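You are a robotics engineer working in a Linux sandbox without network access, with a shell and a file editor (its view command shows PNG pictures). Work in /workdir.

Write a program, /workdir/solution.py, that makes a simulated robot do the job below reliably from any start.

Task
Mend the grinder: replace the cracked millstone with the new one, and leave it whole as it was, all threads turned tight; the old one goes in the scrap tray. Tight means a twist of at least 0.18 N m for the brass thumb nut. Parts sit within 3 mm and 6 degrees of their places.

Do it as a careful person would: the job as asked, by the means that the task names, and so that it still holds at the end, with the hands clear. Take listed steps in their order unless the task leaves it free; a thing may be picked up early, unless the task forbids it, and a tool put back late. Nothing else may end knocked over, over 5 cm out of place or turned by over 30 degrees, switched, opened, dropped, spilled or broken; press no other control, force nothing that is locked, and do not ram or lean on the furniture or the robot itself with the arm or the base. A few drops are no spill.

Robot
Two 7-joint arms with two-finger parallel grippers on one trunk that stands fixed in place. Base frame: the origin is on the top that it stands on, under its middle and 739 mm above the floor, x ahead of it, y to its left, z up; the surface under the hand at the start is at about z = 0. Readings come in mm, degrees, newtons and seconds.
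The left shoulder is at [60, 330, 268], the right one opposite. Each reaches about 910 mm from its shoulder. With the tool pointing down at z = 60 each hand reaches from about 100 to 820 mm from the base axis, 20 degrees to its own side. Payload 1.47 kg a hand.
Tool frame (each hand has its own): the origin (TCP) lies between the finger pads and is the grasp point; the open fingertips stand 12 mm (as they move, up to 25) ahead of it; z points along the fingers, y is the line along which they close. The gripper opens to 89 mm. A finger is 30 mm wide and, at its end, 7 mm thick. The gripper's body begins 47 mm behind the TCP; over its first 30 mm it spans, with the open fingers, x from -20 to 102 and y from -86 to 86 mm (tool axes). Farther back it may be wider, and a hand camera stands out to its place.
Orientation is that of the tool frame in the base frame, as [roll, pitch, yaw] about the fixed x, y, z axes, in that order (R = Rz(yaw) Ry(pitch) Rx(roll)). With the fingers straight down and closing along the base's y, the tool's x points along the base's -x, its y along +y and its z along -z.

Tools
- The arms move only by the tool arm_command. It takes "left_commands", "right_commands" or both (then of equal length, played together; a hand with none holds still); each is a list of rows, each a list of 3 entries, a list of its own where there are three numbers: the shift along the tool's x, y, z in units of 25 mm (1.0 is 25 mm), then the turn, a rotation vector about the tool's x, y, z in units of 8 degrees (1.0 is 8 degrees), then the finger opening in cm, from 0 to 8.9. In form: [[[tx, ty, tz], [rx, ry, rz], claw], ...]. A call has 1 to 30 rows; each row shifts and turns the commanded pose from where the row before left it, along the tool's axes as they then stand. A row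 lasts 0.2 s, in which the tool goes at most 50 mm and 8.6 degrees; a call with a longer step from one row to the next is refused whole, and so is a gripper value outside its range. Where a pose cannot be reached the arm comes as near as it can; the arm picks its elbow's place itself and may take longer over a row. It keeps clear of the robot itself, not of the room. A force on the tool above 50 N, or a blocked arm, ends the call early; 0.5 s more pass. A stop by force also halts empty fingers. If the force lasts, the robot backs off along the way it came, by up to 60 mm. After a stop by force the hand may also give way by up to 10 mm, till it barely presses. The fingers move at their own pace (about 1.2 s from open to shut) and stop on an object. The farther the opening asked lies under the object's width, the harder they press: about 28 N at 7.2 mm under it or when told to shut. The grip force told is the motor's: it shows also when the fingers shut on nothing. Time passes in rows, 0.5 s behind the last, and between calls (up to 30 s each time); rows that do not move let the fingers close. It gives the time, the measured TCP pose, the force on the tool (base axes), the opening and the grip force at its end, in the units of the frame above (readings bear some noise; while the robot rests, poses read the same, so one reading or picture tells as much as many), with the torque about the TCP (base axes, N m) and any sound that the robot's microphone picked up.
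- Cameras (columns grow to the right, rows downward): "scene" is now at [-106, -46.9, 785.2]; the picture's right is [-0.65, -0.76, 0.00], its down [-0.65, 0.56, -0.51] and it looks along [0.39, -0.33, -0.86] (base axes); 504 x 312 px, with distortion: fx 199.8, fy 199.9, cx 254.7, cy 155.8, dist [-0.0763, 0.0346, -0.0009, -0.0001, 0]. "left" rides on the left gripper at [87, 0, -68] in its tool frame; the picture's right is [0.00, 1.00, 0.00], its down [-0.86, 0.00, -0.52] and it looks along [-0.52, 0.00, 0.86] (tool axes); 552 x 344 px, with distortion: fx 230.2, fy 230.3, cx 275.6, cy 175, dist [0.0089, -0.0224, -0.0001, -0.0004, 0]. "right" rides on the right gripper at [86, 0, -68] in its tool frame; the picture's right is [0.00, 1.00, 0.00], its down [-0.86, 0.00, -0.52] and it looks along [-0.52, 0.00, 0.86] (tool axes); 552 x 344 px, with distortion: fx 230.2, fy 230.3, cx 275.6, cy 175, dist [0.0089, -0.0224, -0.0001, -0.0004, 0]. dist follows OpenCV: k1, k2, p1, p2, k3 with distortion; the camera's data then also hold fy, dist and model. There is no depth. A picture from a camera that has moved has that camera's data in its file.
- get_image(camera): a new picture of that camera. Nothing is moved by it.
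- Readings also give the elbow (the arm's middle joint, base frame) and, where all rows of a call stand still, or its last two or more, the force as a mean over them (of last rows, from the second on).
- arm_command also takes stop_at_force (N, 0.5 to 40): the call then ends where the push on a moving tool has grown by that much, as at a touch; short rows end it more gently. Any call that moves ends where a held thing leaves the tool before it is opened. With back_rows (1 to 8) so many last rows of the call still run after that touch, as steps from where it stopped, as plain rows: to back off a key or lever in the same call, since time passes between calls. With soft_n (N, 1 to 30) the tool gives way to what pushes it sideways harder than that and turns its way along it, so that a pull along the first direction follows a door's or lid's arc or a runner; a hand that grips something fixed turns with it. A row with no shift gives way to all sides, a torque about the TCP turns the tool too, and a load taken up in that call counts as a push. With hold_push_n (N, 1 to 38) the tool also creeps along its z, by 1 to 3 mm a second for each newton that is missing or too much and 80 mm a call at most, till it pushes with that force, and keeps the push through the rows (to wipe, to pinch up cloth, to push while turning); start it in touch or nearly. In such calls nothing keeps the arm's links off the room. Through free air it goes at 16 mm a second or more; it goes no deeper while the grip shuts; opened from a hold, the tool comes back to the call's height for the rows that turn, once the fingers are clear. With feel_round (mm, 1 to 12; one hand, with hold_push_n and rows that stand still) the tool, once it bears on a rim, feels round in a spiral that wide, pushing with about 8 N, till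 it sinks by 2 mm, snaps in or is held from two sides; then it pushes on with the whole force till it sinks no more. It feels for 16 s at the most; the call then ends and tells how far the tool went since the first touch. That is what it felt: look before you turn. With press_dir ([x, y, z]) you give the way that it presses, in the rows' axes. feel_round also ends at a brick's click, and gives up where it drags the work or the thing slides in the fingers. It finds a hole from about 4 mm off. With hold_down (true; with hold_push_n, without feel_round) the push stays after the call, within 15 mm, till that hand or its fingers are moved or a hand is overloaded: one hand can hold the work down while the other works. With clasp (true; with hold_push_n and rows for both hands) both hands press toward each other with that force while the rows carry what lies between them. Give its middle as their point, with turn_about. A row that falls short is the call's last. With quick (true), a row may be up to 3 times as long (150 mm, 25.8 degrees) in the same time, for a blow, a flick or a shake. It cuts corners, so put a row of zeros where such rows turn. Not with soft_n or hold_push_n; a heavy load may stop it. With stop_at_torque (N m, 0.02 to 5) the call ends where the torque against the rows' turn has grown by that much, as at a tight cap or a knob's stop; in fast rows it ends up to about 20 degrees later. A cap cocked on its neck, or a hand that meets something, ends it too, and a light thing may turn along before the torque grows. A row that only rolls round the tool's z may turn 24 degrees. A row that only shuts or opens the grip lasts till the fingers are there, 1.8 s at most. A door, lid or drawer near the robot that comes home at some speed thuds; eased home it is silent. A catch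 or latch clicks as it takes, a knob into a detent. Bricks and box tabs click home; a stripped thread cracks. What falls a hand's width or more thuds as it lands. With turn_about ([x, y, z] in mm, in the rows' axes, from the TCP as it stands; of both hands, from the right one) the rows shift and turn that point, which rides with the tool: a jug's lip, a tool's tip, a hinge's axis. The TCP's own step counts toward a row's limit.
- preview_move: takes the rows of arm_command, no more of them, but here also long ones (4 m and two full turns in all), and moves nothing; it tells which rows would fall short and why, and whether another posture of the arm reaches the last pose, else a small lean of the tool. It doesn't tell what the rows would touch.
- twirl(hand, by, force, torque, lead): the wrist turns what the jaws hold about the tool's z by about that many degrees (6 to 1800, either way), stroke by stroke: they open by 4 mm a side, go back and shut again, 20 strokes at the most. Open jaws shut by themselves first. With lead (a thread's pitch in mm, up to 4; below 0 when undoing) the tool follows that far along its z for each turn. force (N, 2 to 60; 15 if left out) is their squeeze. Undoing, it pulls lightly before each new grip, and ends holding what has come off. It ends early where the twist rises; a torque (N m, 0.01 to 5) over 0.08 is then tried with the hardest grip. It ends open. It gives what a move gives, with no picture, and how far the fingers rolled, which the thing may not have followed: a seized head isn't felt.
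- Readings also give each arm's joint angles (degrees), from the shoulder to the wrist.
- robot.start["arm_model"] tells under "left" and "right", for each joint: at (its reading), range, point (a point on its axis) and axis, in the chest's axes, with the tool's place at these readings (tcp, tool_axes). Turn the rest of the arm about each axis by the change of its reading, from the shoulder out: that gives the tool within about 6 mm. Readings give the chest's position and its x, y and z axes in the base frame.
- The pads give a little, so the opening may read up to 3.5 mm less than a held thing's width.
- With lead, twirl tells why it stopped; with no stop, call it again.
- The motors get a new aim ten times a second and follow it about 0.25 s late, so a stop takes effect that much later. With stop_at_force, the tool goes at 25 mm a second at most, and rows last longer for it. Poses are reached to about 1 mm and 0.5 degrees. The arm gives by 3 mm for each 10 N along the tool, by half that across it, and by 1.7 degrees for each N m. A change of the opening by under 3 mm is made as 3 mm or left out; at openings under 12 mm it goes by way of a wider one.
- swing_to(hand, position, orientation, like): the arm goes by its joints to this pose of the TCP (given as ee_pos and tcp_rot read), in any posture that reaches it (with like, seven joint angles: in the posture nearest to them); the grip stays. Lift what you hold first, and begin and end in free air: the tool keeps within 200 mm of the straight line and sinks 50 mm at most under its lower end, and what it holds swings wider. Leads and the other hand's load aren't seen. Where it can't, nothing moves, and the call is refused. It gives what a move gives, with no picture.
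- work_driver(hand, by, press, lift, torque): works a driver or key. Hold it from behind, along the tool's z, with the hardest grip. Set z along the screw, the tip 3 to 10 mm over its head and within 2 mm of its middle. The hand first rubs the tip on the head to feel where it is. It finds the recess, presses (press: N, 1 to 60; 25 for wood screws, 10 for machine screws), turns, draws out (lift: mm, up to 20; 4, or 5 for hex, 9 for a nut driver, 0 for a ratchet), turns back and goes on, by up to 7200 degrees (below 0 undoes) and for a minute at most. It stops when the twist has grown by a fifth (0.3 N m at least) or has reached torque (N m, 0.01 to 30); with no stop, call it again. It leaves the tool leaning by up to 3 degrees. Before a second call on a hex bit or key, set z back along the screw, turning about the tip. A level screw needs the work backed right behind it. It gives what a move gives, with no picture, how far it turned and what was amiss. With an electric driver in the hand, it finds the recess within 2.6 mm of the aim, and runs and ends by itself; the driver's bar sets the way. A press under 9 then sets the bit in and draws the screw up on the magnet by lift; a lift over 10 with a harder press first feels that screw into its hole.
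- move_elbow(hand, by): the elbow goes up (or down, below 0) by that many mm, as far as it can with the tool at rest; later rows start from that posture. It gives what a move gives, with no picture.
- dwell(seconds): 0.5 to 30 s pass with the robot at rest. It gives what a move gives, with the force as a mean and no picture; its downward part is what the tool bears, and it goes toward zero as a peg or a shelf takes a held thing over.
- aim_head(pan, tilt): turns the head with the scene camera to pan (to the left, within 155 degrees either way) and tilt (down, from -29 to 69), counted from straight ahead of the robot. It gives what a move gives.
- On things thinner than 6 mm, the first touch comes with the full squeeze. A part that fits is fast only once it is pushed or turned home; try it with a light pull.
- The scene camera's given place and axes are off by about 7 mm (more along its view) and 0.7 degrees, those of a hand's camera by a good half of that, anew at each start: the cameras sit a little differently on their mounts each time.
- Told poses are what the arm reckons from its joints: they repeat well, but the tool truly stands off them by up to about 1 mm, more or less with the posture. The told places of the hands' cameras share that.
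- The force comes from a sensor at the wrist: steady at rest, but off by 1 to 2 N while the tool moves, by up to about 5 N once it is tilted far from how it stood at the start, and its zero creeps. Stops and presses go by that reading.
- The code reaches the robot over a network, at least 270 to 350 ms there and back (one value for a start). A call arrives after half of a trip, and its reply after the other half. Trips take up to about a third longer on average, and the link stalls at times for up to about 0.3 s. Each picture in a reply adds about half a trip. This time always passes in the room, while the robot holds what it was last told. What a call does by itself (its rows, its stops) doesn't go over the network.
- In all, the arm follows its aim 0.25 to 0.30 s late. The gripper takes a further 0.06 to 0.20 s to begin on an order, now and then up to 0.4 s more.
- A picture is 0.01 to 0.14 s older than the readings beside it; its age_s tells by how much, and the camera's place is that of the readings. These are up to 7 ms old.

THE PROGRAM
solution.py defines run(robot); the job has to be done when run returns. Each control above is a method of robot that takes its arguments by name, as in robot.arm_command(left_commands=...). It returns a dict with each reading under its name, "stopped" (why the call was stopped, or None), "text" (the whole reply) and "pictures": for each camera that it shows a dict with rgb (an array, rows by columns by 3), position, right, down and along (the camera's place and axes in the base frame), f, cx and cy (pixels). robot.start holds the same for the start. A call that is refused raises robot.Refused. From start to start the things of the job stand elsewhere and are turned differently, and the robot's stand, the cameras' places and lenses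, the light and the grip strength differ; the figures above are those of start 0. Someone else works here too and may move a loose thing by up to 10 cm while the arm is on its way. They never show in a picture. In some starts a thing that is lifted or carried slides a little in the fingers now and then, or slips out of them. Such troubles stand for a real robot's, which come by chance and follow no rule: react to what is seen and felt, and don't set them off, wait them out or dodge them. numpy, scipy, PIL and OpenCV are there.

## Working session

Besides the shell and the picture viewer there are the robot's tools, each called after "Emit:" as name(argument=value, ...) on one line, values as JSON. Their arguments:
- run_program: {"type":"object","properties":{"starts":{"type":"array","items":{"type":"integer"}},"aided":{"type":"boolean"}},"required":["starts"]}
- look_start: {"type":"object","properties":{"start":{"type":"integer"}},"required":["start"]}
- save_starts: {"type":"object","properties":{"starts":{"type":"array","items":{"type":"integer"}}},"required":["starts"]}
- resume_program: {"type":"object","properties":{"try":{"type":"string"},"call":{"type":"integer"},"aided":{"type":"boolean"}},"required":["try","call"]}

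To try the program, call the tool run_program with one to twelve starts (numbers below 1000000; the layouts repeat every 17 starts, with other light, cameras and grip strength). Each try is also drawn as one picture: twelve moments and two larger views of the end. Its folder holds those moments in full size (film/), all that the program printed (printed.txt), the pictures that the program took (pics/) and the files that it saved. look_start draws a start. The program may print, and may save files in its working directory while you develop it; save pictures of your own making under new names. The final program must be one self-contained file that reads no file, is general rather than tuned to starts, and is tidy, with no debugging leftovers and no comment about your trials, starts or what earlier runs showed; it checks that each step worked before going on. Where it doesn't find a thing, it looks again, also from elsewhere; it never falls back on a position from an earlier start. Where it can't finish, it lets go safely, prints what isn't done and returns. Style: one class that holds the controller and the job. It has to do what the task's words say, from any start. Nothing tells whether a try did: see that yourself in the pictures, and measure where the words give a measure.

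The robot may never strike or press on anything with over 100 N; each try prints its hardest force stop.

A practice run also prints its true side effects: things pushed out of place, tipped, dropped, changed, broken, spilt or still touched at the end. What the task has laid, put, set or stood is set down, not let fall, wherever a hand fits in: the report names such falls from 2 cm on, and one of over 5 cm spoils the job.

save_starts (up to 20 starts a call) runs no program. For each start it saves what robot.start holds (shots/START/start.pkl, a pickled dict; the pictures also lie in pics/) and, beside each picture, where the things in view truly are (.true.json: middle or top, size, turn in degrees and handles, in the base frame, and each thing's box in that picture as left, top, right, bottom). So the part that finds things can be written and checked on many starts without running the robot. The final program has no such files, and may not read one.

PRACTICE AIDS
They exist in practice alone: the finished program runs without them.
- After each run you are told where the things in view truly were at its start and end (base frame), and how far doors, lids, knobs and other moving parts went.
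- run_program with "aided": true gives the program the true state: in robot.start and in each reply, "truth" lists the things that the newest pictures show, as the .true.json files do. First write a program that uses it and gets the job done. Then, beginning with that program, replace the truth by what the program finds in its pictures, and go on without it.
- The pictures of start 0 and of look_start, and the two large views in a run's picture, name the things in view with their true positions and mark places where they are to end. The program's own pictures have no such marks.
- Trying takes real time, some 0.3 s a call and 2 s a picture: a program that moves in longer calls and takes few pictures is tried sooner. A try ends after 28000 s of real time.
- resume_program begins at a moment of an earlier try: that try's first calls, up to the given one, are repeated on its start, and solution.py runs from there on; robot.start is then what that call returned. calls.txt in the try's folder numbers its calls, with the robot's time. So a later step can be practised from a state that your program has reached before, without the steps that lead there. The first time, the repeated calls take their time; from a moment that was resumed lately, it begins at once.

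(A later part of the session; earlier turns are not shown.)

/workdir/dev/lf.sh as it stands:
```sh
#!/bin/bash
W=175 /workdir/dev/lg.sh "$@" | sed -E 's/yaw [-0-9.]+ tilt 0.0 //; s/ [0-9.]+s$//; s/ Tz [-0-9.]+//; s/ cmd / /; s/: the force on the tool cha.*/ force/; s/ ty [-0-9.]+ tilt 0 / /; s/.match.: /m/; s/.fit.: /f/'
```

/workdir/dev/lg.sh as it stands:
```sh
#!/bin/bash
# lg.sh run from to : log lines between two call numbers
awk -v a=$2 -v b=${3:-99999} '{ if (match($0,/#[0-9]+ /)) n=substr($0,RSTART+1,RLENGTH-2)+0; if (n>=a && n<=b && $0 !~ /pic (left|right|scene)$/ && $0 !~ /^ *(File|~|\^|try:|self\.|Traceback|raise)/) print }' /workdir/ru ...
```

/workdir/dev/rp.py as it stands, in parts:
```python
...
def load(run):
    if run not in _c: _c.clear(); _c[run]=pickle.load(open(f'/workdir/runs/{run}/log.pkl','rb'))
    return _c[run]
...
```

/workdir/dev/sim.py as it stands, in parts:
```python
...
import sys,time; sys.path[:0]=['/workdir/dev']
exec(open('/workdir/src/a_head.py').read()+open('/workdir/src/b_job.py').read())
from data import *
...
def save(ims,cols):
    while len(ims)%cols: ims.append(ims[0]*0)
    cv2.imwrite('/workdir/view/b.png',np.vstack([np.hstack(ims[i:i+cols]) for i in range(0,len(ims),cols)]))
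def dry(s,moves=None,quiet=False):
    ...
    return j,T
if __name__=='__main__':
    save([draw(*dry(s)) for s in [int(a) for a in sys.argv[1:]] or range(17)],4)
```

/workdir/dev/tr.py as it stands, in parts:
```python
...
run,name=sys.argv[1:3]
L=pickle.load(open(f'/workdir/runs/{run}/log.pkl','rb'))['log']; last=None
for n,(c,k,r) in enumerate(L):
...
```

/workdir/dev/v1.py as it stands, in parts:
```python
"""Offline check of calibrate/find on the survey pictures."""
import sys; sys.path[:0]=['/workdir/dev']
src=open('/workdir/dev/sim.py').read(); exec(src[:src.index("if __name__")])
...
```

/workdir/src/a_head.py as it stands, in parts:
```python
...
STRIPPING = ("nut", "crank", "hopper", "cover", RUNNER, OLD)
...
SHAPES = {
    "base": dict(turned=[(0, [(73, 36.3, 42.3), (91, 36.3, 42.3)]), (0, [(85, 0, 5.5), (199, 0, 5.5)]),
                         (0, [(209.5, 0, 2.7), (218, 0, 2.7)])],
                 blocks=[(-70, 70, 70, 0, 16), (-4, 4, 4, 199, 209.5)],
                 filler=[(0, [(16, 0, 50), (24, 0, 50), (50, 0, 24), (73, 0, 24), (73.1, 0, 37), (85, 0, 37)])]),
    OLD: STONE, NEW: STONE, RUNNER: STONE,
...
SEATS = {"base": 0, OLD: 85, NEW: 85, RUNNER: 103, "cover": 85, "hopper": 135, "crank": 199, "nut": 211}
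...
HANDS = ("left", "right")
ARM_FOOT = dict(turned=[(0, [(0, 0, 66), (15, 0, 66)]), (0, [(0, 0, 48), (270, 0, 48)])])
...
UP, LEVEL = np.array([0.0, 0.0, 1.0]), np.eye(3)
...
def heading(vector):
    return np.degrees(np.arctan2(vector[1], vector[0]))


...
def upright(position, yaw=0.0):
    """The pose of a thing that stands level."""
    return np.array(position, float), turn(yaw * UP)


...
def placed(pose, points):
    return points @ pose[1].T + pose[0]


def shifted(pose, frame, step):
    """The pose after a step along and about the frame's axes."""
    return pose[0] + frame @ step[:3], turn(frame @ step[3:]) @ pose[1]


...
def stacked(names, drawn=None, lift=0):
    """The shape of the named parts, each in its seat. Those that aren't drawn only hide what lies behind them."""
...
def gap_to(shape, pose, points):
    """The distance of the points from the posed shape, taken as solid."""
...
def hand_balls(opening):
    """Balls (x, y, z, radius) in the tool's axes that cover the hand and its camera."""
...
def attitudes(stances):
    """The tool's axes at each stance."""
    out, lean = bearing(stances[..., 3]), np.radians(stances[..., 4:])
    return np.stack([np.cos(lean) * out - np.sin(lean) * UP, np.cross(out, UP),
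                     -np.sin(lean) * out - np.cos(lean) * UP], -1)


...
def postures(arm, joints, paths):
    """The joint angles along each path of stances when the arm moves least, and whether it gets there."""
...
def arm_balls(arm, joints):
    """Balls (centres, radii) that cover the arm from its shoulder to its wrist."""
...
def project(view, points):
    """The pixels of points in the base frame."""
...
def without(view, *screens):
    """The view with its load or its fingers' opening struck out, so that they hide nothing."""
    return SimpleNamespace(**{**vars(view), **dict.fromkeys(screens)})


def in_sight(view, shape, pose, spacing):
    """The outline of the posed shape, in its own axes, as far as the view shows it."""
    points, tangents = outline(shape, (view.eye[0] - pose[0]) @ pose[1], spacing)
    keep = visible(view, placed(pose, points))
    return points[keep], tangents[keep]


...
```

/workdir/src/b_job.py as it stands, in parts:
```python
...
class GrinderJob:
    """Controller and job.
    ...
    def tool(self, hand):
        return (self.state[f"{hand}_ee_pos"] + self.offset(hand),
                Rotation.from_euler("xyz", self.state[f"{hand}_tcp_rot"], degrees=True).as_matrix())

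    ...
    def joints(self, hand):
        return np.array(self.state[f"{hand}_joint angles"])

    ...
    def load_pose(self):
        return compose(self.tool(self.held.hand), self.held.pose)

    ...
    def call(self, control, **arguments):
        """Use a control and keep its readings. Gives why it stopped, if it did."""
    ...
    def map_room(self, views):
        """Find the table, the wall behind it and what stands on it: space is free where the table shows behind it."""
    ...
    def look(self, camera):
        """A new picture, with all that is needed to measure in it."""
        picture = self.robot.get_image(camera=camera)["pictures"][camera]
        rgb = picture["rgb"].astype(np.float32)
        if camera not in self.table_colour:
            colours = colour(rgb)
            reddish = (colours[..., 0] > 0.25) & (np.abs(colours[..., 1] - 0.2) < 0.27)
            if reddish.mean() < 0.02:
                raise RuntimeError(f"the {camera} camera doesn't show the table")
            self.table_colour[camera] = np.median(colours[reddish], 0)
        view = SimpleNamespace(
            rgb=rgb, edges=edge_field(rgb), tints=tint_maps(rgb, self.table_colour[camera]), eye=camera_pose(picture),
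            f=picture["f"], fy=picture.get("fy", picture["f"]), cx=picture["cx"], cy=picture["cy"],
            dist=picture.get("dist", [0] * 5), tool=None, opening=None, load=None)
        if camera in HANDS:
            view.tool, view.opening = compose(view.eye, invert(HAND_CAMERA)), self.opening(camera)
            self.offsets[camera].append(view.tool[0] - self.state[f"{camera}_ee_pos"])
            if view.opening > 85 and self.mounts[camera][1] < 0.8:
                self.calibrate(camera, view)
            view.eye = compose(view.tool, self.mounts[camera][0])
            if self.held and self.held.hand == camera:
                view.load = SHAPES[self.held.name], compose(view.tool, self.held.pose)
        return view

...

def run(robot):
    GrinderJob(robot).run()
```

```bash
cd /workdir && cat > dev/q.py <<'EOF'
"""q.py run calls... : reply texts"""
import sys,pickle
L=pickle.load(open(f'/workdir/runs/{sys.argv[1]}/log.pkl','rb'))['log']
for n in sys.argv[2:]:
    name,kw,r=L[int(n)]; h=kw.get('hand') or ('left' if 'left_commands' in kw else 'right')
    print(n,name,[l for l in r['text'].split('\n') if l and not l.startswith(('left_','right_','chest','head','time_s','truth'))][:3],r[h+'_ee_pos'],r[h+'_joint angles'],r[h+'_elbow'])
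EOF
python dev/q.py 019_start1 2 6 7 9 10 86 87 116 117 130 131 133 134; python dev/q.py 019_start5 160 165 167; dev/lf.sh 019_start1 135 290 | grep -v "n=1 "
```

```text
2 arm_command ["right joints allow a turn about the tool's z of: [220.0, -220.0]"] [301.3, -151.2, 599.8] [16.5, -39.9, 7.3, 97.6, 11.2, 91.5, -9.9] [-84.0, -366.0, 526.0]
6 arm_command ["right joints allow a turn about the tool's z of: [170.0, -170.0]"] [190.0, 120.6, 289.8] [29.8, -2.9, 43.1, 109.2, 2.1, 72.6, -1.8] [62.0, -287.0, 562.7]
7 move_elbow ['right hand out of reach, approached as far as the arm can: row 1'] [189.8, 120.7, 289.6] [29.9, -2.9, 43.1, 109.2, 2.1, 72.6, -1.8] [62.0, -287.0, 562.7]
9 arm_command ["right joints allow a turn about the tool's z of: [170.0, -170.0]"] [202.3, 119.9, 287.4] [29.3, -1.6, 42.6, 108.5, 1.1, 72.9, -0.7] [69.1, -284.2, 561.9]
10 move_elbow ['right hand out of reach, approached as far as the arm can: row 1'] [202.4, 119.9, 287.4] [29.3, -1.6, 42.6, 108.5, 1.1, 72.9, -0.7] [69.1, -284.2, 561.9]
86 arm_command ["right joints allow a turn about the tool's z of: [280.0, -130.0]"] [369.4, 161.2, 97.6] [36.5, 31.8, 25.1, 98.9, -16.0, 53.1, -64.8] [204.1, -195.9, 491.9]
87 move_elbow ['right hand out of reach, approached as far as the arm can: row 1'] [369.8, 160.8, 97.8] [50.8, 29.5, 8.2, 99.3, -5.3, 51.7, -71.6] [174.0, -178.0, 496.9]
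116 arm_command ["right joints allow a turn about the tool's z of: [170.0, -170.0]"] [312.1, -409.8, 129.6] [12.7, 1.4, -30.4, 134.0, 0.6, 82.5, -0.8] [117.0, -344.1, 560.0]
117 move_elbow ['right hand out of reach, approached as far as the arm can: row 1'] [310.9, -409.7, 129.0] [12.7, 1.3, -30.4, 134.2, 0.5, 82.4, -0.8] [116.1, -344.9, 560.0]
130 arm_command ["right joints allow a turn about the tool's z of: [190.0, -200.0]"] [206.3, 121.9, 282.7] [63.5, 38.2, 15.6, 56.1, -6.8, 124.6, 4.7] [146.1, -126.1, 467.0]
131 arm_command ['right hand out of reach, approached as far as the arm can: row 16 (row 16: the arm would meet the other arm; short by 21.0 mm and 3.0 degrees)', "right joints allow a turn about the tool's z of: [120.0, -60.0]"] [39.3, 116.6, 244.9] [68.4, 7.0, 7.6, 109.9, 32.7, 84.0, 52.9] [85.9, -246.0, 553.0]
133 arm_command ["right joints allow a turn about the tool's z of: [160.0, -210.0]"] [429.3, -501.3, 120.7] [11.6, 20.9, -56.8, 122.4, 46.9, 79.9, 29.2] [197.0, -347.0, 532.2]
134 move_elbow ['right hand out of reach, approached as far as the arm can: row 1'] [429.3, -500.9, 121.0] [3.0, 17.0, -46.9, 123.0, 43.3, 76.7, 31.8] [182.0, -362.0, 538.0]
160 arm_command ["right joints allow a turn about the tool's z of: [220.0, -180.0]", "stopped in row 16 (right hand): the force on the tool changed by as much as was asked; the commanded pose now lies on the row's line, as far along as the tool got"] [405.6, -429.8, 39.2] [5.1, 30.1, -24.2, 114.3, 12.2, 77.5, -7.2] [250.0, -335.0, 498.0]
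165 arm_command ["left hand out of reach, approached as far as the arm can: row 20 (row 20: the arm would meet the robot's body; short by 34.0 mm and 5.0 degrees)", "left joints allow a turn about the tool's z of: [0.0, -130.0]"] [152.6, -241.2, 127.4] [49.8, 56.6, 42.0, 61.5, -9.1, 93.1, 52.7] [205.0, 104.1, 397.1]
167 arm_command ["left hand out of reach, approached as far as the arm can: row 6 (row 6: the arm would meet the robot's body; short by 5.0 mm and 4.0 degrees)", "left joints allow a turn about the tool's z of: [0.0, -10.0]"] [134.0, -237.4, 106.2] [41.9, 42.1, 43.0, 91.3, -6.5, 63.9, 72.7] [203.0, 153.0, 460.0]
 = locate_load cover at [428.7 -499.8 70.7] ERR [-0. -1.3 -0.3] {'s': 0.8, 'f': 0.77} off [29.9 0.5 40.2] lean 37.8
 #136 332s r n=3 saf=8 [430.9 -501.6 80.4] [-99.9 37.8 -0.2] F [-0.4 1. -3.2] op 70.7 
 #137 336s r n=29 saf=2 [429.6 -500.8 50.3] [-99.9 37.8 -0.2] F [-0.4 1.1 -3.3] op 70.7 STOP row 15  force
 #139 341s r n=14 saf=12 [430.6 -500.5 120.7] [-100. 37.8 0.3] F [-0.2 0.9 -0.6] op 85.8 
 = locate cover at [429.3 -500.2 0. ] ERR [0.3 -0.6 0. ] {'s': 0.81, 'f': 0.74}
> take_off runner stone
 > approach 
 #141 346s r n=16 [297. -226.3 375.1] [-13.6 37.5 -0.2] F [-0.9 0.7 1.1] op 77.7 
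 #142 350s r n=15 [204.9 120.2 264. ] [72.5 38.3 -0.5] F [1.8 -0.7 0.4] op 77.7 
 = locate_base base at [204.5 119.3 -0.5] ERR [-0.8 0.3 -0.5] {'s': 0.69, 'f': 0.6}
 #144 355s r n=19 saf=4.0 [204.4 119.9 177.4] [72.4 37.7 -0.1] F [1.3 -0.7 0.2] op 77.7 
 = locate_base base at [205.1 120.7 -0.2] ERR [0.7 0.2 -0.2] {'s': 0.72, 'f': 0.71}
 = locate_top runner stone at [205.3 119.4 102.8] ERR [-0.5 -0.4 -0.2] {'s': 0.67, 'f': 0.58}
 #146 359s r n=10 saf=4.0 [205.7 119.8 133.4] [71.8 38.2 -0.1] F [1.6 -0.9 0.8] op 77.3 
 #148 367s r n=26 saf=12 [205.4 119. 262.8] [71.9 38.2 0.1] F [1.6 -1. -1. ] op 56.3 
> park runner stone
 > set_down 125.78134358296649 runner stone
 #149 372s r n=18 [459.7 162.5 102.3] [126.2 38.1 0.4] F [2.1 -0.9 -1.5] op 56.3 
 = locate_load runner stone at [459.6 162.9 70.9] ERR [1.7 -0.8 -0.1] {'s': 0.78, 'f': 0.77} off [19.5 0.2 23.6] lean 38.6
 #151 376s r n=3 saf=8 [459.9 158.6 60.2] [125.6 38.8 -0.4] F [1.9 -0.6 -1.8] op 56.3 
 #152 380s r n=29 saf=2 [460.1 159.7 30.6] [125.6 38.3 0. ] F [1.8 -0.7 -0.8] op 56.3 STOP row 17  force
 #154 385s r n=15 saf=12 [459.8 159.9 101.6] [125.6 38.3 0. ] F [2.3 -1.1 -0.6] op 72.1 
 = locate runner stone at [460.3 160.6 0. ] ERR [1.7 -0.3 0. ] {'s': 0.86, 'f': 0.77}
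> take_off cracked millstone
 > approach 
 #156 390s r n=13 [204.7 119.9 266.9] [72.7 37.9 0.2] F [1.6 -0.6 0.1] op 78.0 
 = locate_base base at [204.9 120.6 0.2] ERR [0.5 0.2 0.2] {'s': 0.72, 'f': 0.71}
 #158 396s r n=22 saf=4.0 [204.8 120.5 166. ] [72.2 37.9 0.1] F [1.8 -0.9 0.7] op 78.0 
 = locate_base base at [204.9 121. -0.4] ERR [0.9 0.3 -0.4] {'s': 0.75, 'f': 0.72}
 = locate_top cracked millstone at [205.7 120.4 84.6] ERR [0.6 -0.5 -0.4] {'s': 0.74, 'f': 0.64}
 #160 399s r n=11 saf=4.0 [205.8 120.6 120.9] [72.2 37.9 0.1] F [1.5 -0.7 0.6] op 78.0 
 #162 408s r n=30 saf=12 [206.6 122.4 268.3] [72.7 38.3 -0.4] F [1.7 -1.1 -0.5] op 56.3 
> scrap cracked millstone
 > set_down 30.0 cracked millstone
 #163 413s r n=18 [177.7 -167.8 110.4] [29.8 38.2 -0. ] F [0.4 -0.2 0.1] op 56.3 
 = locate_load cracked millstone at [177.1 -168.2 74.2] ERR [-0.1 -0.3 0.2] {'s': 0.79, 'f': 0.7} off [22.3 0.1 28.5] lean 38.6
 = locate tray at [185.1 -175.8 0. ] ERR [-1.2 -0.2 0. ] {'s': 0.81, 'f': 0.82}
 #165 416s r n=3 saf=8 [185.3 -175.8 70.4] [29.9 38.3 0.1] F [0.4 -0.7 0.4] op 56.3 
 #166 420s r n=29 saf=2 [185. -175. 40.5] [29.9 38.6 -0.2] F [0.4 -0.4 1.5] op 56.3 STOP row 15  force
 #168 426s r n=14 saf=12 [185.4 -175.2 110.3] [29.9 38.9 0.2] F [0.8 -0.6 0.8] op 71.8 
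 = locate cracked millstone at [182.8 -176.3 4. ] ERR [-1.2 0.3 0. ] {'s': 0.96, 'f': 0.7}
> pick new millstone 
 > choose_grip new millstone 
 = grip right [273. -3. 35.4 300. 38. ] 33 19
 #170 430s r n=17 [271.8 -3.2 105.9] [-60. 38.2 0.1] F [-0.6 0.3 0.3] op 77.7 
 = locate new millstone at [278.8 -10.2 0. ] ERR [0.9 -0.7 0. ] {'s': 0.93, 'f': 0.78}
> pick new millstone 
 > choose_grip new millstone 
 = grip right [278.8 -10.2 35.4 300. 38. ] 40 20
 #172 433s r n=3 [279.5 -9.5 105.9] [-60. 37.8 -0.4] F [-0.8 0.7 0.5] op 77.7 
 = locate new millstone at [279.3 -10.2 0. ] ERR [1.2 -0.3 0. ] {'s': 0.91, 'f': 0.81}
 #174 437s r n=16 saf=4.0 [279.5 -10.6 36.3] [-60. 37.8 0.3] F [-0.6 0.5 0.2] op 77.7 
 = locate new millstone at [277.8 -8.5 0. ] ERR [-1. -0.8 0. ] {'s': 0.72, 'f': 0.72}
 #178 445s r n=15 saf=12 [277.8 -9.4 105.4] [-60. 38.1 -0.1] F [-0.5 0.6 -1.1] op 56.0 
> put_on new millstone
 #179 451s r n=25 [204.8 121.1 268.6] [72.7 38.1 0.2] F [1.4 -0.8 -0.8] op 56.0 
 #180 452s move_elbow r by=200 [204.6 120.9 268.4] [72.5 38.1 0.2] F [1.5 -0.9 -0.7] op 56.0 
 right hand out of reach, approached as far as the arm can: row 1
 = locate_load new millstone at [204.8 121.1 232.9] yaw 72.6 tilt 1.0 ERR [-0.9 -0.1 -0.1] {'s': 0.72, 'f': 0.75} off [22.1 -0. 27.9] lean 38.6
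 = locate_base base at [204.5 120.3 0.1] ERR [0.1 0.5 0.1] {'s': 0.7, 'f': 0.67}
 > feel_in new millstone
 #182 460s r n=28 saf=2 [204.3 120.5 211.8] [72.6 38.6 0.2] F [1.5 -0.8 -0.7] op 56.0 
 #183 466s r n=27 saf=2 [204.3 119.7 120.7] [72.1 38.6 -0.3] F [1.2 -1.2 0.4] op 56.0 STOP row 25  force
 #185 470s r n=10 saf=12 [204.4 119.8 165.6] [72.1 38.6 -0.3] F [1.6 -1.2 0.1] op 77.7 
 = locate_base base at [205. 120.6 -0.4] ERR [0.6 0.1 -0.4] {'s': 0.76, 'f': 0.73}
 = locate_top new millstone at [205.1 120.9 84.6] ERR [0.9 0.2 -0.4] {'s': 0.8, 'f': 0.66}
 #187 476s r n=21 saf=12 [203.8 120.8 267.2] [72.1 38.5 0.2] F [2. -1. 0.2] op 77.7 
> pick runner stone 
 > choose_grip runner stone 
 = grip right [460.3 160.6 29.9 130. 38. ] 33 19
 #188 481s r n=13 [460.7 160.5 101.3] [130. 38. -0.2] F [1.7 -0.8 -1.1] op 77.7 
 = locate runner stone at [460. 160.5 0. ] ERR [1.7 -0.2 0. ] {'s': 0.85, 'f': 0.83}
 #190 485s r n=16 saf=4.0 [460.1 160.9 30.2] [130. 38.1 -0.2] F [2. -0.8 -0.7] op 77.7 
 = locate runner stone at [462.7 158.7 0. ] ERR [-1.3 -1.1 0. ] {'s': 0.75, 'f': 0.77}
 #194 494s r n=15 saf=12 [462.6 158.1 100.7] [129.8 37.9 0.3] F [2. -0.6 -2.4] op 56.0 
> put_on runner stone
 #195 499s r n=19 [205.7 119.9 263.1] [72.4 38.2 -0. ] F [1.6 -0.6 -0.5] op 56.0 
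 #196 500s move_elbow r by=200 [205.8 120. 262.6] [72.4 38.3 -0. ] F [1.6 -0.7 -1.1] op 56.0 
 right hand out of reach, approached as far as the arm can: row 1
 = locate_load runner stone at [207.3 122.7 233. ] yaw 72.5 tilt 1.0 ERR [0.8 -0.1 0. ] {'s': 0.8, 'f': 0.85} off [20.7 0.4 21.1] lean 38.3
 = locate_base base at [204.7 120.2 -0.2] ERR [0.1 0.4 -0.2] {'s': 0.75, 'f': 0.71}
 > feel_in runner stone
 #198 507s r n=26 saf=2 [203.4 117.5 215.4] [72.4 38.3 -0. ] F [1.9 -0.7 -0.6] op 56.0 
 #199 512s r n=26 saf=2 [203.5 117.9 132.9] [72.4 38.2 -0. ] F [2.1 -0.5 0.4] op 56.0 STOP row 24  force
 #201 517s r n=10 saf=12 [202.9 117.6 178.2] [72.4 38.2 -0. ] F [1.7 -0.6 0.2] op 77.7 
 = locate_base base at [205.1 120.4 -0.1] ERR [0.4 0. -0.1] {'s': 0.76, 'f': 0.72}
 = locate_top runner stone at [204.9 121. 102.9] ERR [1.3 -0.6 -0.1] {'s': 0.72, 'f': 0.7}
 #203 522s r n=17 saf=12 [203. 116.6 262.2] [72.4 38.1 0. ] F [1.4 -0.9 0.4] op 77.7 
> pick cover 
 > choose_grip cover 
 = grip right [429.3 -500.2 49.6 340. 38. ] 40 22
 #204 530s r n=28 [429.7 -499.5 118.5] [-20.1 38.2 -0.2] F [0.1 0.3 1.2] op 88.5 
 #205 531s move_elbow r by=200 [429.5 -499.5 118.9] [-20.1 38. -0.2] F [-0.3 0.3 1.3] op 88.5 
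 right hand out of reach, approached as far as the arm can: row 1
 = locate cover at [429.5 -500.2 0. ] ERR [-0.4 -0.3 0. ] {'s': 0.79, 'f': 0.66}
 #207 536s r n=15 saf=4.0 [429.8 -501.1 51. ] [-20. 38. 0.2] F [-0.5 0.1 2.4] op 88.9 STOP row 15  force
 !! pick LookupError('the right hand touched something on its way down') 
> back_off 
 #209 539s r n=9 saf=12 [430. -501.3 93.1] [-20.1 38. -0.2] F [-0.8 0.3 0.9] op 88.5 
> pick cover 
 > choose_grip cover 
 = grip right [429.5 -500.2 49.6 320. 38. ] 40 22
 #210 541s r n=5 [429.8 -500. 120.6] [-39.9 37.9 0.4] F [-0.5 1. 0.8] op 88.5 
 #211 543s move_elbow r by=200 [429.7 -500.1 120.2] [-39.8 38. 0.4] F [-0.6 0.3 0.8] op 88.5 
 right hand out of reach, approached as far as the arm can: row 1
 !! locate LookupError("the cover isn't where it was") {'s': 0.19, 'f': 0.25}
> back_off 
> regain 
 > seek cover 
 #214 548s r n=11 [413.8 -487.1 270. ] [-40. -19. -0.1] F [1. -0.2 -0.8] op 88.5 
 = find cover at [471. -415. 0.] ERR [-0.3 5. 0. ] {'s': 0.82}
> pick cover 
 > choose_grip cover 
 = grip right [471. -415. 49.6 250. 38. ] 31 19
 #216 554s r n=17 [471.3 -415.2 119.8] [-110.1 38.1 -0.1] F [-0.2 1. -0.7] op 88.5 
 = locate cover at [467.3 -418.6 0. ] ERR [-0.1 -0.8 0. ] {'s': 0.75, 'f': 0.78}
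 #218 559s r n=16 saf=4.0 [466.9 -418.9 50.7] [-110. 38. -0.2] F [0. 0.9 -0.8] op 88.5 
 = locate cover at [467.2 -417.9 0. ] ERR [-0.8 -1.1 0. ] {'s': 0.76, 'f': 0.8}
 #221 566s r n=14 saf=12 [466.6 -419.7 119.1] [-110. 38.1 -0.2] F [-0.3 0.6 -3.5] op 70.3 
> put_on cover
 #222 574s r n=23 [424.7 -232.5 375.5] [-51.1 37.9 0.1] F [0. 0.4 -2.1] op 70.3 
 #223 580s r n=23 [204.9 122.2 285.2] [72.5 38. -0.2] F [1.7 -1. -2.3] op 70.3 
 #224 581s move_elbow r by=200 [204.7 122.1 285.2] [72.4 37.9 -0.3] F [1.5 -0.8 -2.1] op 70.3 
 right hand out of reach, approached as far as the arm can: row 1
 = locate_load cover at [204.4 120.7 234.4] yaw 72.5 tilt 0.6 ERR [0.1 -0.8 0.4] {'s': 0.78, 'f': 0.71} off [30.4 0.3 40.6] lean 37.8
 = locate_base base at [205.3 119.6 -0.1] ERR [-0.3 -0.4 -0.1] {'s': 0.74, 'f': 0.69}
 #226 588s r n=23 saf=4.0 [205.3 120.9 179.9] [72.3 37.9 0.2] F [1.2 -0.8 -2.4] op 70.3 
 = locate_load cover at [205.3 119.4 129.2] ERR [-0.2 -0.5 0.2] {'s': 0.75, 'f': 0.75} off [30.4 0.1 40.6] lean 37.7
 = locate_base base at [205.1 120.4 -0.1] ERR [0.4 0. -0.1] {'s': 0.76, 'f': 0.69}
 > feel_in cover
 #228 594s r n=27 saf=2 [205.5 120.9 136.2] [72.4 37.9 0.2] F [1.4 -0.8 -2.4] op 70.3 STOP row 25  force
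 #230 599s r n=10 saf=12 [205.3 120.9 181.2] [72.4 37.9 -0.1] F [1.5 -1. 0.2] op 88.9 
 = locate_base base at [204.9 120.7 -0. ] ERR [0.6 0.3 -0. ] {'s': 0.77, 'f': 0.69}
 = locate_top cover at [205.4 120.6 85. ] ERR [0.7 -0.2 -0. ] {'s': 0.78, 'f': 0.79}
 #232 605s r n=21 saf=12 [205.8 119.8 283.3] [72.5 37.9 -0. ] F [1.6 -1. 0.1] op 88.9 
> pick hopper 
 > choose_grip hopper 
 = grip right [310.9 -410. 58.9 340. 38. ] 40 22
 #233 611s r n=21 [309.5 -409.1 127.8] [-20. 37.9 -0.2] F [-0.5 0.2 1.3] op 78.0 
 #234 612s move_elbow r by=200 [310.6 -408.3 127.9] [-20. 37.9 -0.2] F [-0.6 0.2 1.1] op 78.0 
 right hand out of reach, approached as far as the arm can: row 1
 = locate hopper at [310.9 -409.9 0. ] ERR [-0.1 0. 0. ] {'s': 0.9, 'f': 0.93}
 #236 617s r n=15 saf=4.0 [310.8 -410.8 59.4] [-20.1 38.3 -0.1] F [-0.1 0.3 1.2] op 78.0 
 = locate hopper at [310.5 -410. 0. ] ERR [-0.5 -0.1 0. ] {'s': 0.86, 'f': 0.78}
 #239 624s r n=14 saf=12 [310.6 -411.2 129.1] [-20.1 38.3 -0.1] F [-0.6 0.5 0.3] op 56.7 
> put_on hopper
 #240 629s r n=17 [251.7 -196.8 361.3] [33.4 38.3 0.2] F [0.6 -0.8 0.5] op 56.7 
 #241 633s r n=16 [205.3 120.8 291.9] [72.4 38.5 0.1] F [1.3 -0.6 -0.2] op 56.7 
 #242 634s move_elbow r by=200 [205. 120.6 291.7] [72.4 38.6 -0. ] F [1.4 -0.7 -0.4] op 56.7 
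 right hand out of reach, approached as far as the arm can: row 1
 = locate_load hopper at [204.8 119.8 232.2] ERR [-0.1 0.2 0.2] {'s': 0.77, 'f': 0.81} off [36.5 -0. 46.9] lean 38.5
 = locate_base base at [205.4 119.3 0.3] ERR [-0.5 -0.6 0.3] {'s': 0.7, 'f': 0.58}
 = locate_top cover at [205.6 119.9 85.3] ERR [0.1 -0.6 0.3] {'s': 0.84, 'f': 0.72}
 #244 638s r n=11 saf=4.0 [206. 120.9 244.8] [72.4 38.1 -0. ] F [1.2 -0.7 -0.4] op 56.7 
 = locate_load hopper at [206. 120.4 185.3] ERR [-0.7 -0.1 -0.7] {'s': 0.79, 'f': 0.81} off [36.5 0.1 46.9] lean 38.5
 = locate_base base at [205.3 118.7 -0.4] ERR [-1.1 -0.7 -0.4] {'s': 0.73, 'f': 0.64}
 = locate_top cover at [205.1 119. 84.6] ERR [-0.9 -0.4 -0.4] {'s': 0.73, 'f': 0.63}
 > feel_in hopper
 #246 643s r n=28 saf=2 [205.1 118.7 206.6] [72.3 38.6 0. ] F [1.3 -0.7 0.5] op 56.7 STOP row 16  force
 #247 648s r n=22 saf=2 [205.3 120.2 194.7] [72.4 38.6 -0. ] F [1.5 -0.8 0.8] op 56.7 STOP row 19  force
 #249 652s r n=10 saf=12 [205.4 120.1 239. ] [72.4 38.5 -0. ] F [1.6 -0.9 0.2] op 78.0 
 = locate_base base at [205.1 118.8 -0.3] ERR [-1.1 -0.4 -0.3] {'s': 0.78, 'f': 0.62}
 = locate_top hopper at [205.5 119.8 134.7] ERR [-0. -0.5 -0.3] {'s': 0.89, 'f': 0.79}
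 #251 656s r n=11 saf=12 [204.9 120.3 292.9] [72.4 38.5 -0. ] F [1.5 -0.9 0.3] op 78.0 
> pick crank 
 > choose_grip crank 
 = grip right [249.7 280.3 26.9 42.6 0. ] 31 20
 #252 660s r n=10 [249.7 279.5 96.3] [42.8 -0.1 0.2] F [0.1 0.1 -0.2] op 41.3 
 #253 661s move_elbow r by=200 [249.7 279.5 96.7] [42.8 -0.2 0.1] F [0. 0.3 -0.2] op 41.3 
 right hand out of reach, approached as far as the arm can: row 1
 = locate crank at [249.7 280.4 0. ] ERR [-0.6 0.7 0. ] {'s': 0.76, 'f': 0.9}
 #255 666s r n=15 saf=4.0 [249.8 280.2 26.7] [42.3 0.1 -0.3] F [0.3 0.1 -0.1] op 41.3 
 = locate crank at [250.9 280.5 0. ] ERR [0.3 0.1 -0. ] {'s': 0.85, 'f': 0.85}
 #258 672s r n=14 saf=12 [249.1 281.4 97.6] [42.3 0.1 0.4] F [0.1 0.3 -0.7] op 19.2 
> put_on crank
 #259 676s r n=16 [206.5 117.3 275.4] [89. -0. -0.1] F [0. 0.5 -0.7] op 19.2 
 #260 677s move_elbow r by=200 [206.3 117.8 275.5] [89. -0. -0.1] F [0.1 0.6 -0.7] op 19.2 
 right hand out of reach, approached as far as the arm can: row 1
 = locate_load crank at [206.5 118.5 248.6] yaw -91.6 tilt 1.3 ERR [0. 0.6 -0.3] {'s': 0.66, 'f': 0.77} off [0.6 0.2 26.7] lean 0.0
 = locate_base base at [203.7 119.7 0.1] ERR [-0.3 1.3 0.1] {'s': 0.8, 'f': 0.79}
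 > feel_in crank
 #262 683s r n=28 saf=2 [204. 119. 236.2] [90.2 0. -0.1] F [-0.1 0.6 -0.5] op 19.2 STOP row 18  force
 #263 686s r n=22 saf=2 [203.1 119.3 237. ] [90.2 0. -0.1] F [-0.2 0.1 0.8] op 19.2 STOP row 10  force
 #264 688s r n=22 saf=2 [203.2 119.4 237. ] [90.2 0. -0.1] F [0. -0.1 0.6] op 19.2 STOP row 9 : force
 #265 691s r n=22 saf=2 [203.6 118. 236.9] [89.7 0.1 0.4] F [0.1 -0.1 0.6] op 19.2 STOP row 9 : force
 #266 693s r n=22 saf=2 [203.2 118.2 238.8] [89.7 0.4 -0.2] F [0.1 0.3 -0.1] op 19.2 STOP row 3 : force
 #267 696s r n=22 saf=2 [204.3 119.3 235.8] [90.5 -0.1 -0.1] F [0.5 0.2 -0.5] op 19.2 STOP row 13  force
 #268 699s r n=22 saf=2 [202.8 119.1 236.9] [90. -0. 0.4] F [0. 0.3 0.4] op 19.2 STOP row 10  force
 #269 702s r n=22 saf=2 [204.4 119.3 235. ] [90. -0.2 -0.1] F [1.1 0.6 -0.6] op 19.2 STOP row 13  force
 #270 704s r n=22 saf=2 [204.4 119.2 235.1] [90. -0.2 -0.1] F [1. 0.8 -0.4] op 19.2 STOP row 2 : force
 #271 707s r n=22 saf=2 [204.4 119.2 235.2] [90. -0.2 -0.1] F [0.7 0.8 -0.3] op 19.2 STOP row 12  force
 #272 709s r n=22 saf=2 [202.8 118.3 238.2] [89.9 0.4 0.3] F [0.8 0.1 0.2] op 19.2 STOP row 5 : force
 #273 710s r n=22 saf=2 [203. 118.4 238.5] [89.9 0.2 -0.2] F [0.6 0.1 -0.5] op 19.2 STOP row 3 : force
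 !! feel_in LookupError("the crank doesn't go into its seat") 
> back_off crank
 #274 712s r n=5 saf=12 [203. 120.4 260.4] [89.9 0. -0.1] F [-0.1 0.4 -0.7] op 19.2 
> put_on crank
 #275 714s r n=3 [203.4 117.5 276.2] [89.4 -0. -0.2] F [-0.1 0.5 -0.8] op 19.2 
 #276 715s move_elbow r by=200 [203.3 117.7 276. ] [89.5 -0. -0.2] F [-0.1 0.3 -0.7] op 19.2 
 right hand out of reach, approached as far as the arm can: row 1
 = locate_load crank at [203.5 118.5 248.9] ERR [0. 0.4 -0. ] {'s': 0.7, 'f': 0.69} off [0.6 0.2 26.6] lean 0.1
 = locate_base base at [204.1 119.5 0. ] ERR [-0.5 0.9 0. ] {'s': 0.8, 'f': 0.75}
 > feel_in crank
 #278 722s r n=28 saf=2 [204.2 119.5 226. ] [90.5 0. 0.3] F [0.3 0.3 0.6] op 19.2 STOP row 26  force
 #280 726s r n=9 saf=12 [204.5 118.9 271. ] [90.5 0. 0.3] F [-0.1 0.2 0.1] op 40.2 
 = locate_base base at [203.6 119.5 0.6] ERR [-0.5 1.4 0.6] {'s': 0.8, 'f': 0.78}
 = locate_top crank at [204.2 121.4 199.6] yaw -90.2 tilt 5.9 ERR [1. 0.9 -0.4] ty -90.0 tilt 5 {'s': 0.69, 'f': 0.71}
 #282 728s r n=2 saf=12 [204.2 119. 276.1] [90.5 -0.1 -0.2] F [0. 0.2 0.1] op 40.2 
> pick nut 
 > choose_grip nut 
 = grip right [370. 160.2 26.8 60. 0. ] 40 22
 #283 732s r n=10 [369.2 159.6 95.7] [60. -0. 0.1] F [0.1 0.1 0.4] op 46.5 
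 #284 733s move_elbow r by=200 [369.7 159.7 96.2] [60. -0.1 0.1] F [0.1 0.3 0.2] op 46.5 
 right hand out of reach, approached as far as the arm can: row 1
 = locate nut at [370.4 160.5 0. ] ERR [0.1 0.8 0. ] {'s': 0.98, 'f': 0.91}
 #286 737s r n=15 saf=4.0 [370.3 160. 26.3] [60.1 0.4 -0. ] F [-0.1 0.2 -0.3] op 46.5 
 = locate nut at [371.4 160.7 0. ] ERR [0.8 -0. 0. ] {'s': 1.0, 'f': 0.81}
 #289 744s r n=15 saf=12 [370.1 160.6 97.5] [60.1 0.3 0. ] F [-0.2 0.4 -0.8] op 28.0 
> put_on nut
 #290 748s r n=20 [204.6 118.2 288.7] [160.2 0.2 0.1] F [-0.3 0. -0.4] op 28.0 
```

```bash
cd /workdir && export OMP_NUM_THREADS=1 OPENBLAS_NUM_THREADS=1 && cat > dev/rp.py <<'EOF'
"""Replay helpers: contexts of the locate calls of a dev run.  rp.py scale run:call,call[b|t|l]"""
import sys,pickle,copy,re; sys.path[:0]=['/workdir/dev']
exec(open('/workdir/src/a_head.py').read()+open('/workdir/src/b_job.py').read())
np.set_printoptions(precision=1, suppress=True, linewidth=220)
_t=open('/workdir/dev/tail.py').read(); exec(_t[_t.index('TRUE ='):_t.index('def run(robot)')])
class Fake:
    Refused=ValueError
    def __init__(s,start): s.start=start; s.next=None
    def get_image(s,camera): return s.next
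_c={}
def load(run):
    if run not in _c: _c.clear(); _c[run]=pickle.load(open(f'/workdir/runs/{run}/log.pkl','rb'))
    return _c[run]
def setup(run,c,when='before',room=False):
    L=load(run)['log']; r=Fake(L[0][2]); j=GrinderJob(r); d=copy.deepcopy(c[when])
    j.state.update(d.pop('state')); vars(j).update(d)
    if room:
        V=[]; keep=j.places; st=dict(j.state); held=j.held; j.held=None; offs=copy.deepcopy(j.offsets)
        j.places=[x for x in load(run)['ctx'] if x['fn']=='find'][2]['after']['places']; stack=j.stack; j.stack=['base',*STRIPPING[::-1]]
        for n in (1,2): j.state.update(L[n][2])
        for n in (3,4,5): r.next=L[n][2]; V.append(j.look(L[n][1]['camera']))
        j.map_room(V); j.places=keep; j.state=st; j.held=held; j.stack=stack; j.offsets=offs
    n=c['call']
    while L[n][0]!='get_image': n-=1
    r.next=L[n][2]; r.truth=c['truth']; return j,j.look(L[n][1]['camera']),r
def ctx_at(run,call,fn=None):
    return [c for c in load(run)['ctx'] if c['call']<=call and (fn is None or c['fn']==fn)][-1]
def overlay(v,items,sc=4,size=(70,70),centre=None,gam=0.6,flip=True,sp=2.5,txt=''):
    allp=[]
    for shape,pose in items:
        P,_=in_sight(without(v,'load'),shape,pose,sp); allp.append(project(v,P@pose[1].T+pose[0]))
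    c=((allp[0].min(0)+allp[0].max(0))/2 if len(allp[0]) else np.array([276,172.])) if centre is None else centre
    M=np.array([[-sc,0,sc*(size[0]+c[0])],[0,-sc,sc*(size[1]+c[1])]],float)
    im=cv2.warpAffine((255*(v.rgb[...,::-1]/255.)**gam).astype(np.uint8),M,(int(2*sc*size[0]),int(2*sc*size[1])),flags=cv2.INTER_CUBIC)
    for q,col in zip(allp,[(255,255,0),(0,0,255),(0,255,0)]):
        for u in q@M[:,:2].T+M[:,2]: cv2.circle(im,(int(round(u[0])),int(round(u[1]))),1,col,-1)
    cv2.putText(im,txt,(4,14),0,0.5,(0,255,255),1)
    return im
def save(ims,cols):
    while len(ims)%cols: ims.append(ims[0]*0)
    cv2.imwrite('/workdir/view/b.png',np.vstack([np.hstack(ims[i:i+cols]) for i in range(0,len(ims),cols)]))
def show(run,c,sc=3,size=(80,80),prior=False):
    j,v,r=setup(run,c); items=[]; name=c['what']
    shape=stacked(j.stack,['base']) if name=='base' else stacked(j.stack,[name],-SEATS[name]) if c['fn']=='locate_top' else SHAPES[name]
    if 'result' in c: items.append((shape,c['result']))
    if prior or not items:
        p=j.load_pose() if c['fn']=='locate_load' else (j.places['base'][0]+(SEATS[name]+j.proud)*UP,j.places['base'][1]) if c['fn']=='locate_top' else j.places.get(name)
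        if p is not None: items.append((shape,p))
    if not items: items=[(shape,upright([0,0,0]))]
    return overlay(v,items,sc,size,txt=f"{run} #{c['call']} {c['fn']} {name}")
if __name__=='__main__':
    ims=[]; sc=float(sys.argv[1]); 
    for a in sys.argv[2:]:
        run,calls=a.split(':')
        for k in calls.split(','):
            for c in load(run)['ctx']:
                if c['fn']!='calibrate' and c['call']==int(re.sub('[a-z]','',k)) and (k[-1].isdigit() or (c['fn']+'_____t')[7]==k[-1]): ims.append(show(run,c,sc,(240/sc,240/sc)))
    save(ims,min(3,len(ims)))
EOF
cat > dev/x1.py <<'EOF'
exec(open('/workdir/dev/rp.py').read().split("if __name__")[0])
for run,n in (('019_start1',131),('019_start5',165),('019_start5',167)):
    L=load(run)['log']; j,v,r=setup(run,ctx_at(run,n),'after',room=True); j.state.update(L[n-1][2] if L[n-1][0]!='get_image' else L[n-2][2])
    h='left' if 'left_commands' in L[n][1] else 'right'; o=HANDS[h=='left']
    pose=j.tool(h); path=[]
    for row in L[n][1][h+'_commands']:
        pose=shifted(pose,pose[1],np.r_[np.array(row[0])*25,np.array(row[1])*8]); path.append(np.r_[pose[0],heading(pose[1][:,1])+90,np.degrees(np.arctan2(-pose[1][2,0],-pose[1][2,2]))])
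    path=np.array(path); q,ok=postures(j.arms[h],j.joints(h),path[None])
    oc,orad=arm_balls(j.arms[o],j.joints(o)); 
    print(run,n,h,'other elbow',j.state[o+'_elbow'])
    for k in range(max(0,len(path)-9),len(path)):
        c,rad=arm_balls(j.arms[h],q[0,k]); b=hand_balls(70); hc=placed((path[k,:3],attitudes(path[k])),b[:,:3])
        C=np.vstack([c,hc]); R=np.r_[rad,b[:,3]]
        g=gap_to(ARM_FOOT,upright(j.arms[o].foot),C)-R; d=cdist(C,oc)-R[:,None]-orad; pole=np.hypot(*C[:,:2].T)-R
        print(k+1,path[k],'foot',round(g.min()),g.argmin(),'arm',round(d.min()),np.unravel_index(d.argmin(),d.shape),'pole axis',round(pole[2:].min()),pole[2:].argmin()+2,C[pole[2:].argmin()+2])
EOF
python dev/x1.py
```

```text
019_start1 131 right other elbow [-80.9, 365.9, 528.0]
13 [ 58.8  99.1 289.9  20.4  37.9] foot 114 36 arm 91 (np.int64(36), np.int64(0)) pole axis 75 11 [ 57.2  57.  285.4]
14 [ 50.1 107.4 268.6  17.1  37.9] foot 99 36 arm 78 (np.int64(36), np.int64(0)) pole axis 74 11 [ 46.1  65.4 264.2]
15 [ 41.1 115.5 247.4  13.9  37.9] foot 87 36 arm 67 (np.int64(36), np.int64(0)) pole axis 76 11 [ 34.8  73.8 242.9]
16 [ 31.8 123.4 226.1  10.6  37.9] foot 79 36 arm 59 (np.int64(36), np.int64(0)) pole axis 79 11 [ 23.1  82.1 221.6]
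17 [ 22.1 131.1 204.8   7.3  37.9] foot 73 36 arm 55 (np.int64(37), np.int64(0)) pole axis 79 21 [ 58.4  80.4 242.7]
18 [ 12.2 138.7 183.6   4.1  37.9] foot 68 36 arm 52 (np.int64(37), np.int64(0)) pole axis 73 8 [126.8  15.5 455. ]
19 [  1.9 145.9 162.3   0.8  37.9] foot 64 36 arm 54 (np.int64(37), np.int64(0)) pole axis 64 8 [117.3  18.  437.1]
20 [ -8.7 153.  141.   -2.5  37.9] foot 61 36 arm 55 (np.int64(38), np.int64(0)) pole axis 54 8 [107.1  20.9 419. ]
21 [-19.5 159.8 119.8  -5.7  37.9] foot 59 36 arm 60 (np.int64(38), np.int64(0)) pole axis 44 8 [ 96.   24.2 400.8]
019_start5 165 left other elbow [-86.8, -360.9, 524.9]
12 [ 290.5 -213.2  311.3  -42.9    0.6] foot 163 21 arm 139 (np.int64(21), np.int64(0)) pole axis 195 7 [248.1  28.2 564.9]
13 [ 288.6 -242.5  285.   -41.9    3.4] foot 144 21 arm 122 (np.int64(21), np.int64(0)) pole axis 181 4 [195.6 154.5 466.3]
14 [ 265.3 -244.5  258.4  -40.2    8.4] foot 116 21 arm 95 (np.int64(21), np.int64(0)) pole axis 175 4 [197.  143.  454.5]
15 [ 242.1 -245.6  231.8  -38.5   13.3] foot 93 21 arm 73 (np.int64(21), np.int64(0)) pole axis 171 4 [198.9 132.9 442.3]
16 [ 219.2 -245.7  205.3  -36.8   18.3] foot 74 21 arm 55 (np.int64(21), np.int64(0)) pole axis 169 4 [201.3 124.2 429.9]
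17 [ 196.5 -245.   178.7  -35.1   23.2] foot 56 21 arm 44 (np.int64(21), np.int64(0)) pole axis 167 4 [204.4 116.9 417.1]
18 [ 174.  -243.4  152.1  -33.4   28.1] foot 39 21 arm 38 (np.int64(22), np.int64(0)) pole axis 168 4 [208.1 110.7 404. ]
19 [ 151.9 -240.9  125.5  -31.7   33.1] foot 22 21 arm 38 (np.int64(23), np.int64(0)) pole axis 169 4 [212.3 105.6 390.2]
20 [ 130.1 -237.6   98.9  -30.    38. ] foot 7 21 arm 40 (np.int64(42), np.int64(0)) pole axis 170 3 [177.7 158.4 348.6]
019_start5 167 left other elbow [-86.8, -360.9, 524.9]
1 [ 154.4 -240.9  128.1  -31.8   32.7] foot 24 21 arm 39 (np.int64(23), np.int64(0)) pole axis 163 4 [205.6 104.7 396.7]
2 [ 150.1 -240.3  123.1  -26.5   30.4] foot 24 21 arm 39 (np.int64(23), np.int64(0)) pole axis 173 4 [209.7 119.7 416. ]
3 [ 145.9 -239.7  118.   -21.2   28.1] foot 25 21 arm 38 (np.int64(23), np.int64(0)) pole axis 180 4 [209.7 132.  432. ]
4 [ 141.6 -239.1  113.   -15.9   25.9] foot 25 21 arm 38 (np.int64(42), np.int64(0)) pole axis 183 4 [206.8 142.  445.8]
5 [ 137.4 -238.4  108.   -10.6   23.6] foot 25 21 arm 35 (np.int64(42), np.int64(0)) pole axis 180 7 [232.3 -33.6 429.7]
6 [ 133.2 -237.7  103.    -5.3   21.3] foot 24 11 arm 32 (np.int64(42), np.int64(0)) pole axis 168 7 [221.3 -27.1 432. ]
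7 [ 129.  -237.    97.9   -0.    19. ] foot 23 11 arm 29 (np.int64(42), np.int64(0)) pole axis 156 7 [209.6 -22.2 433.5]
```

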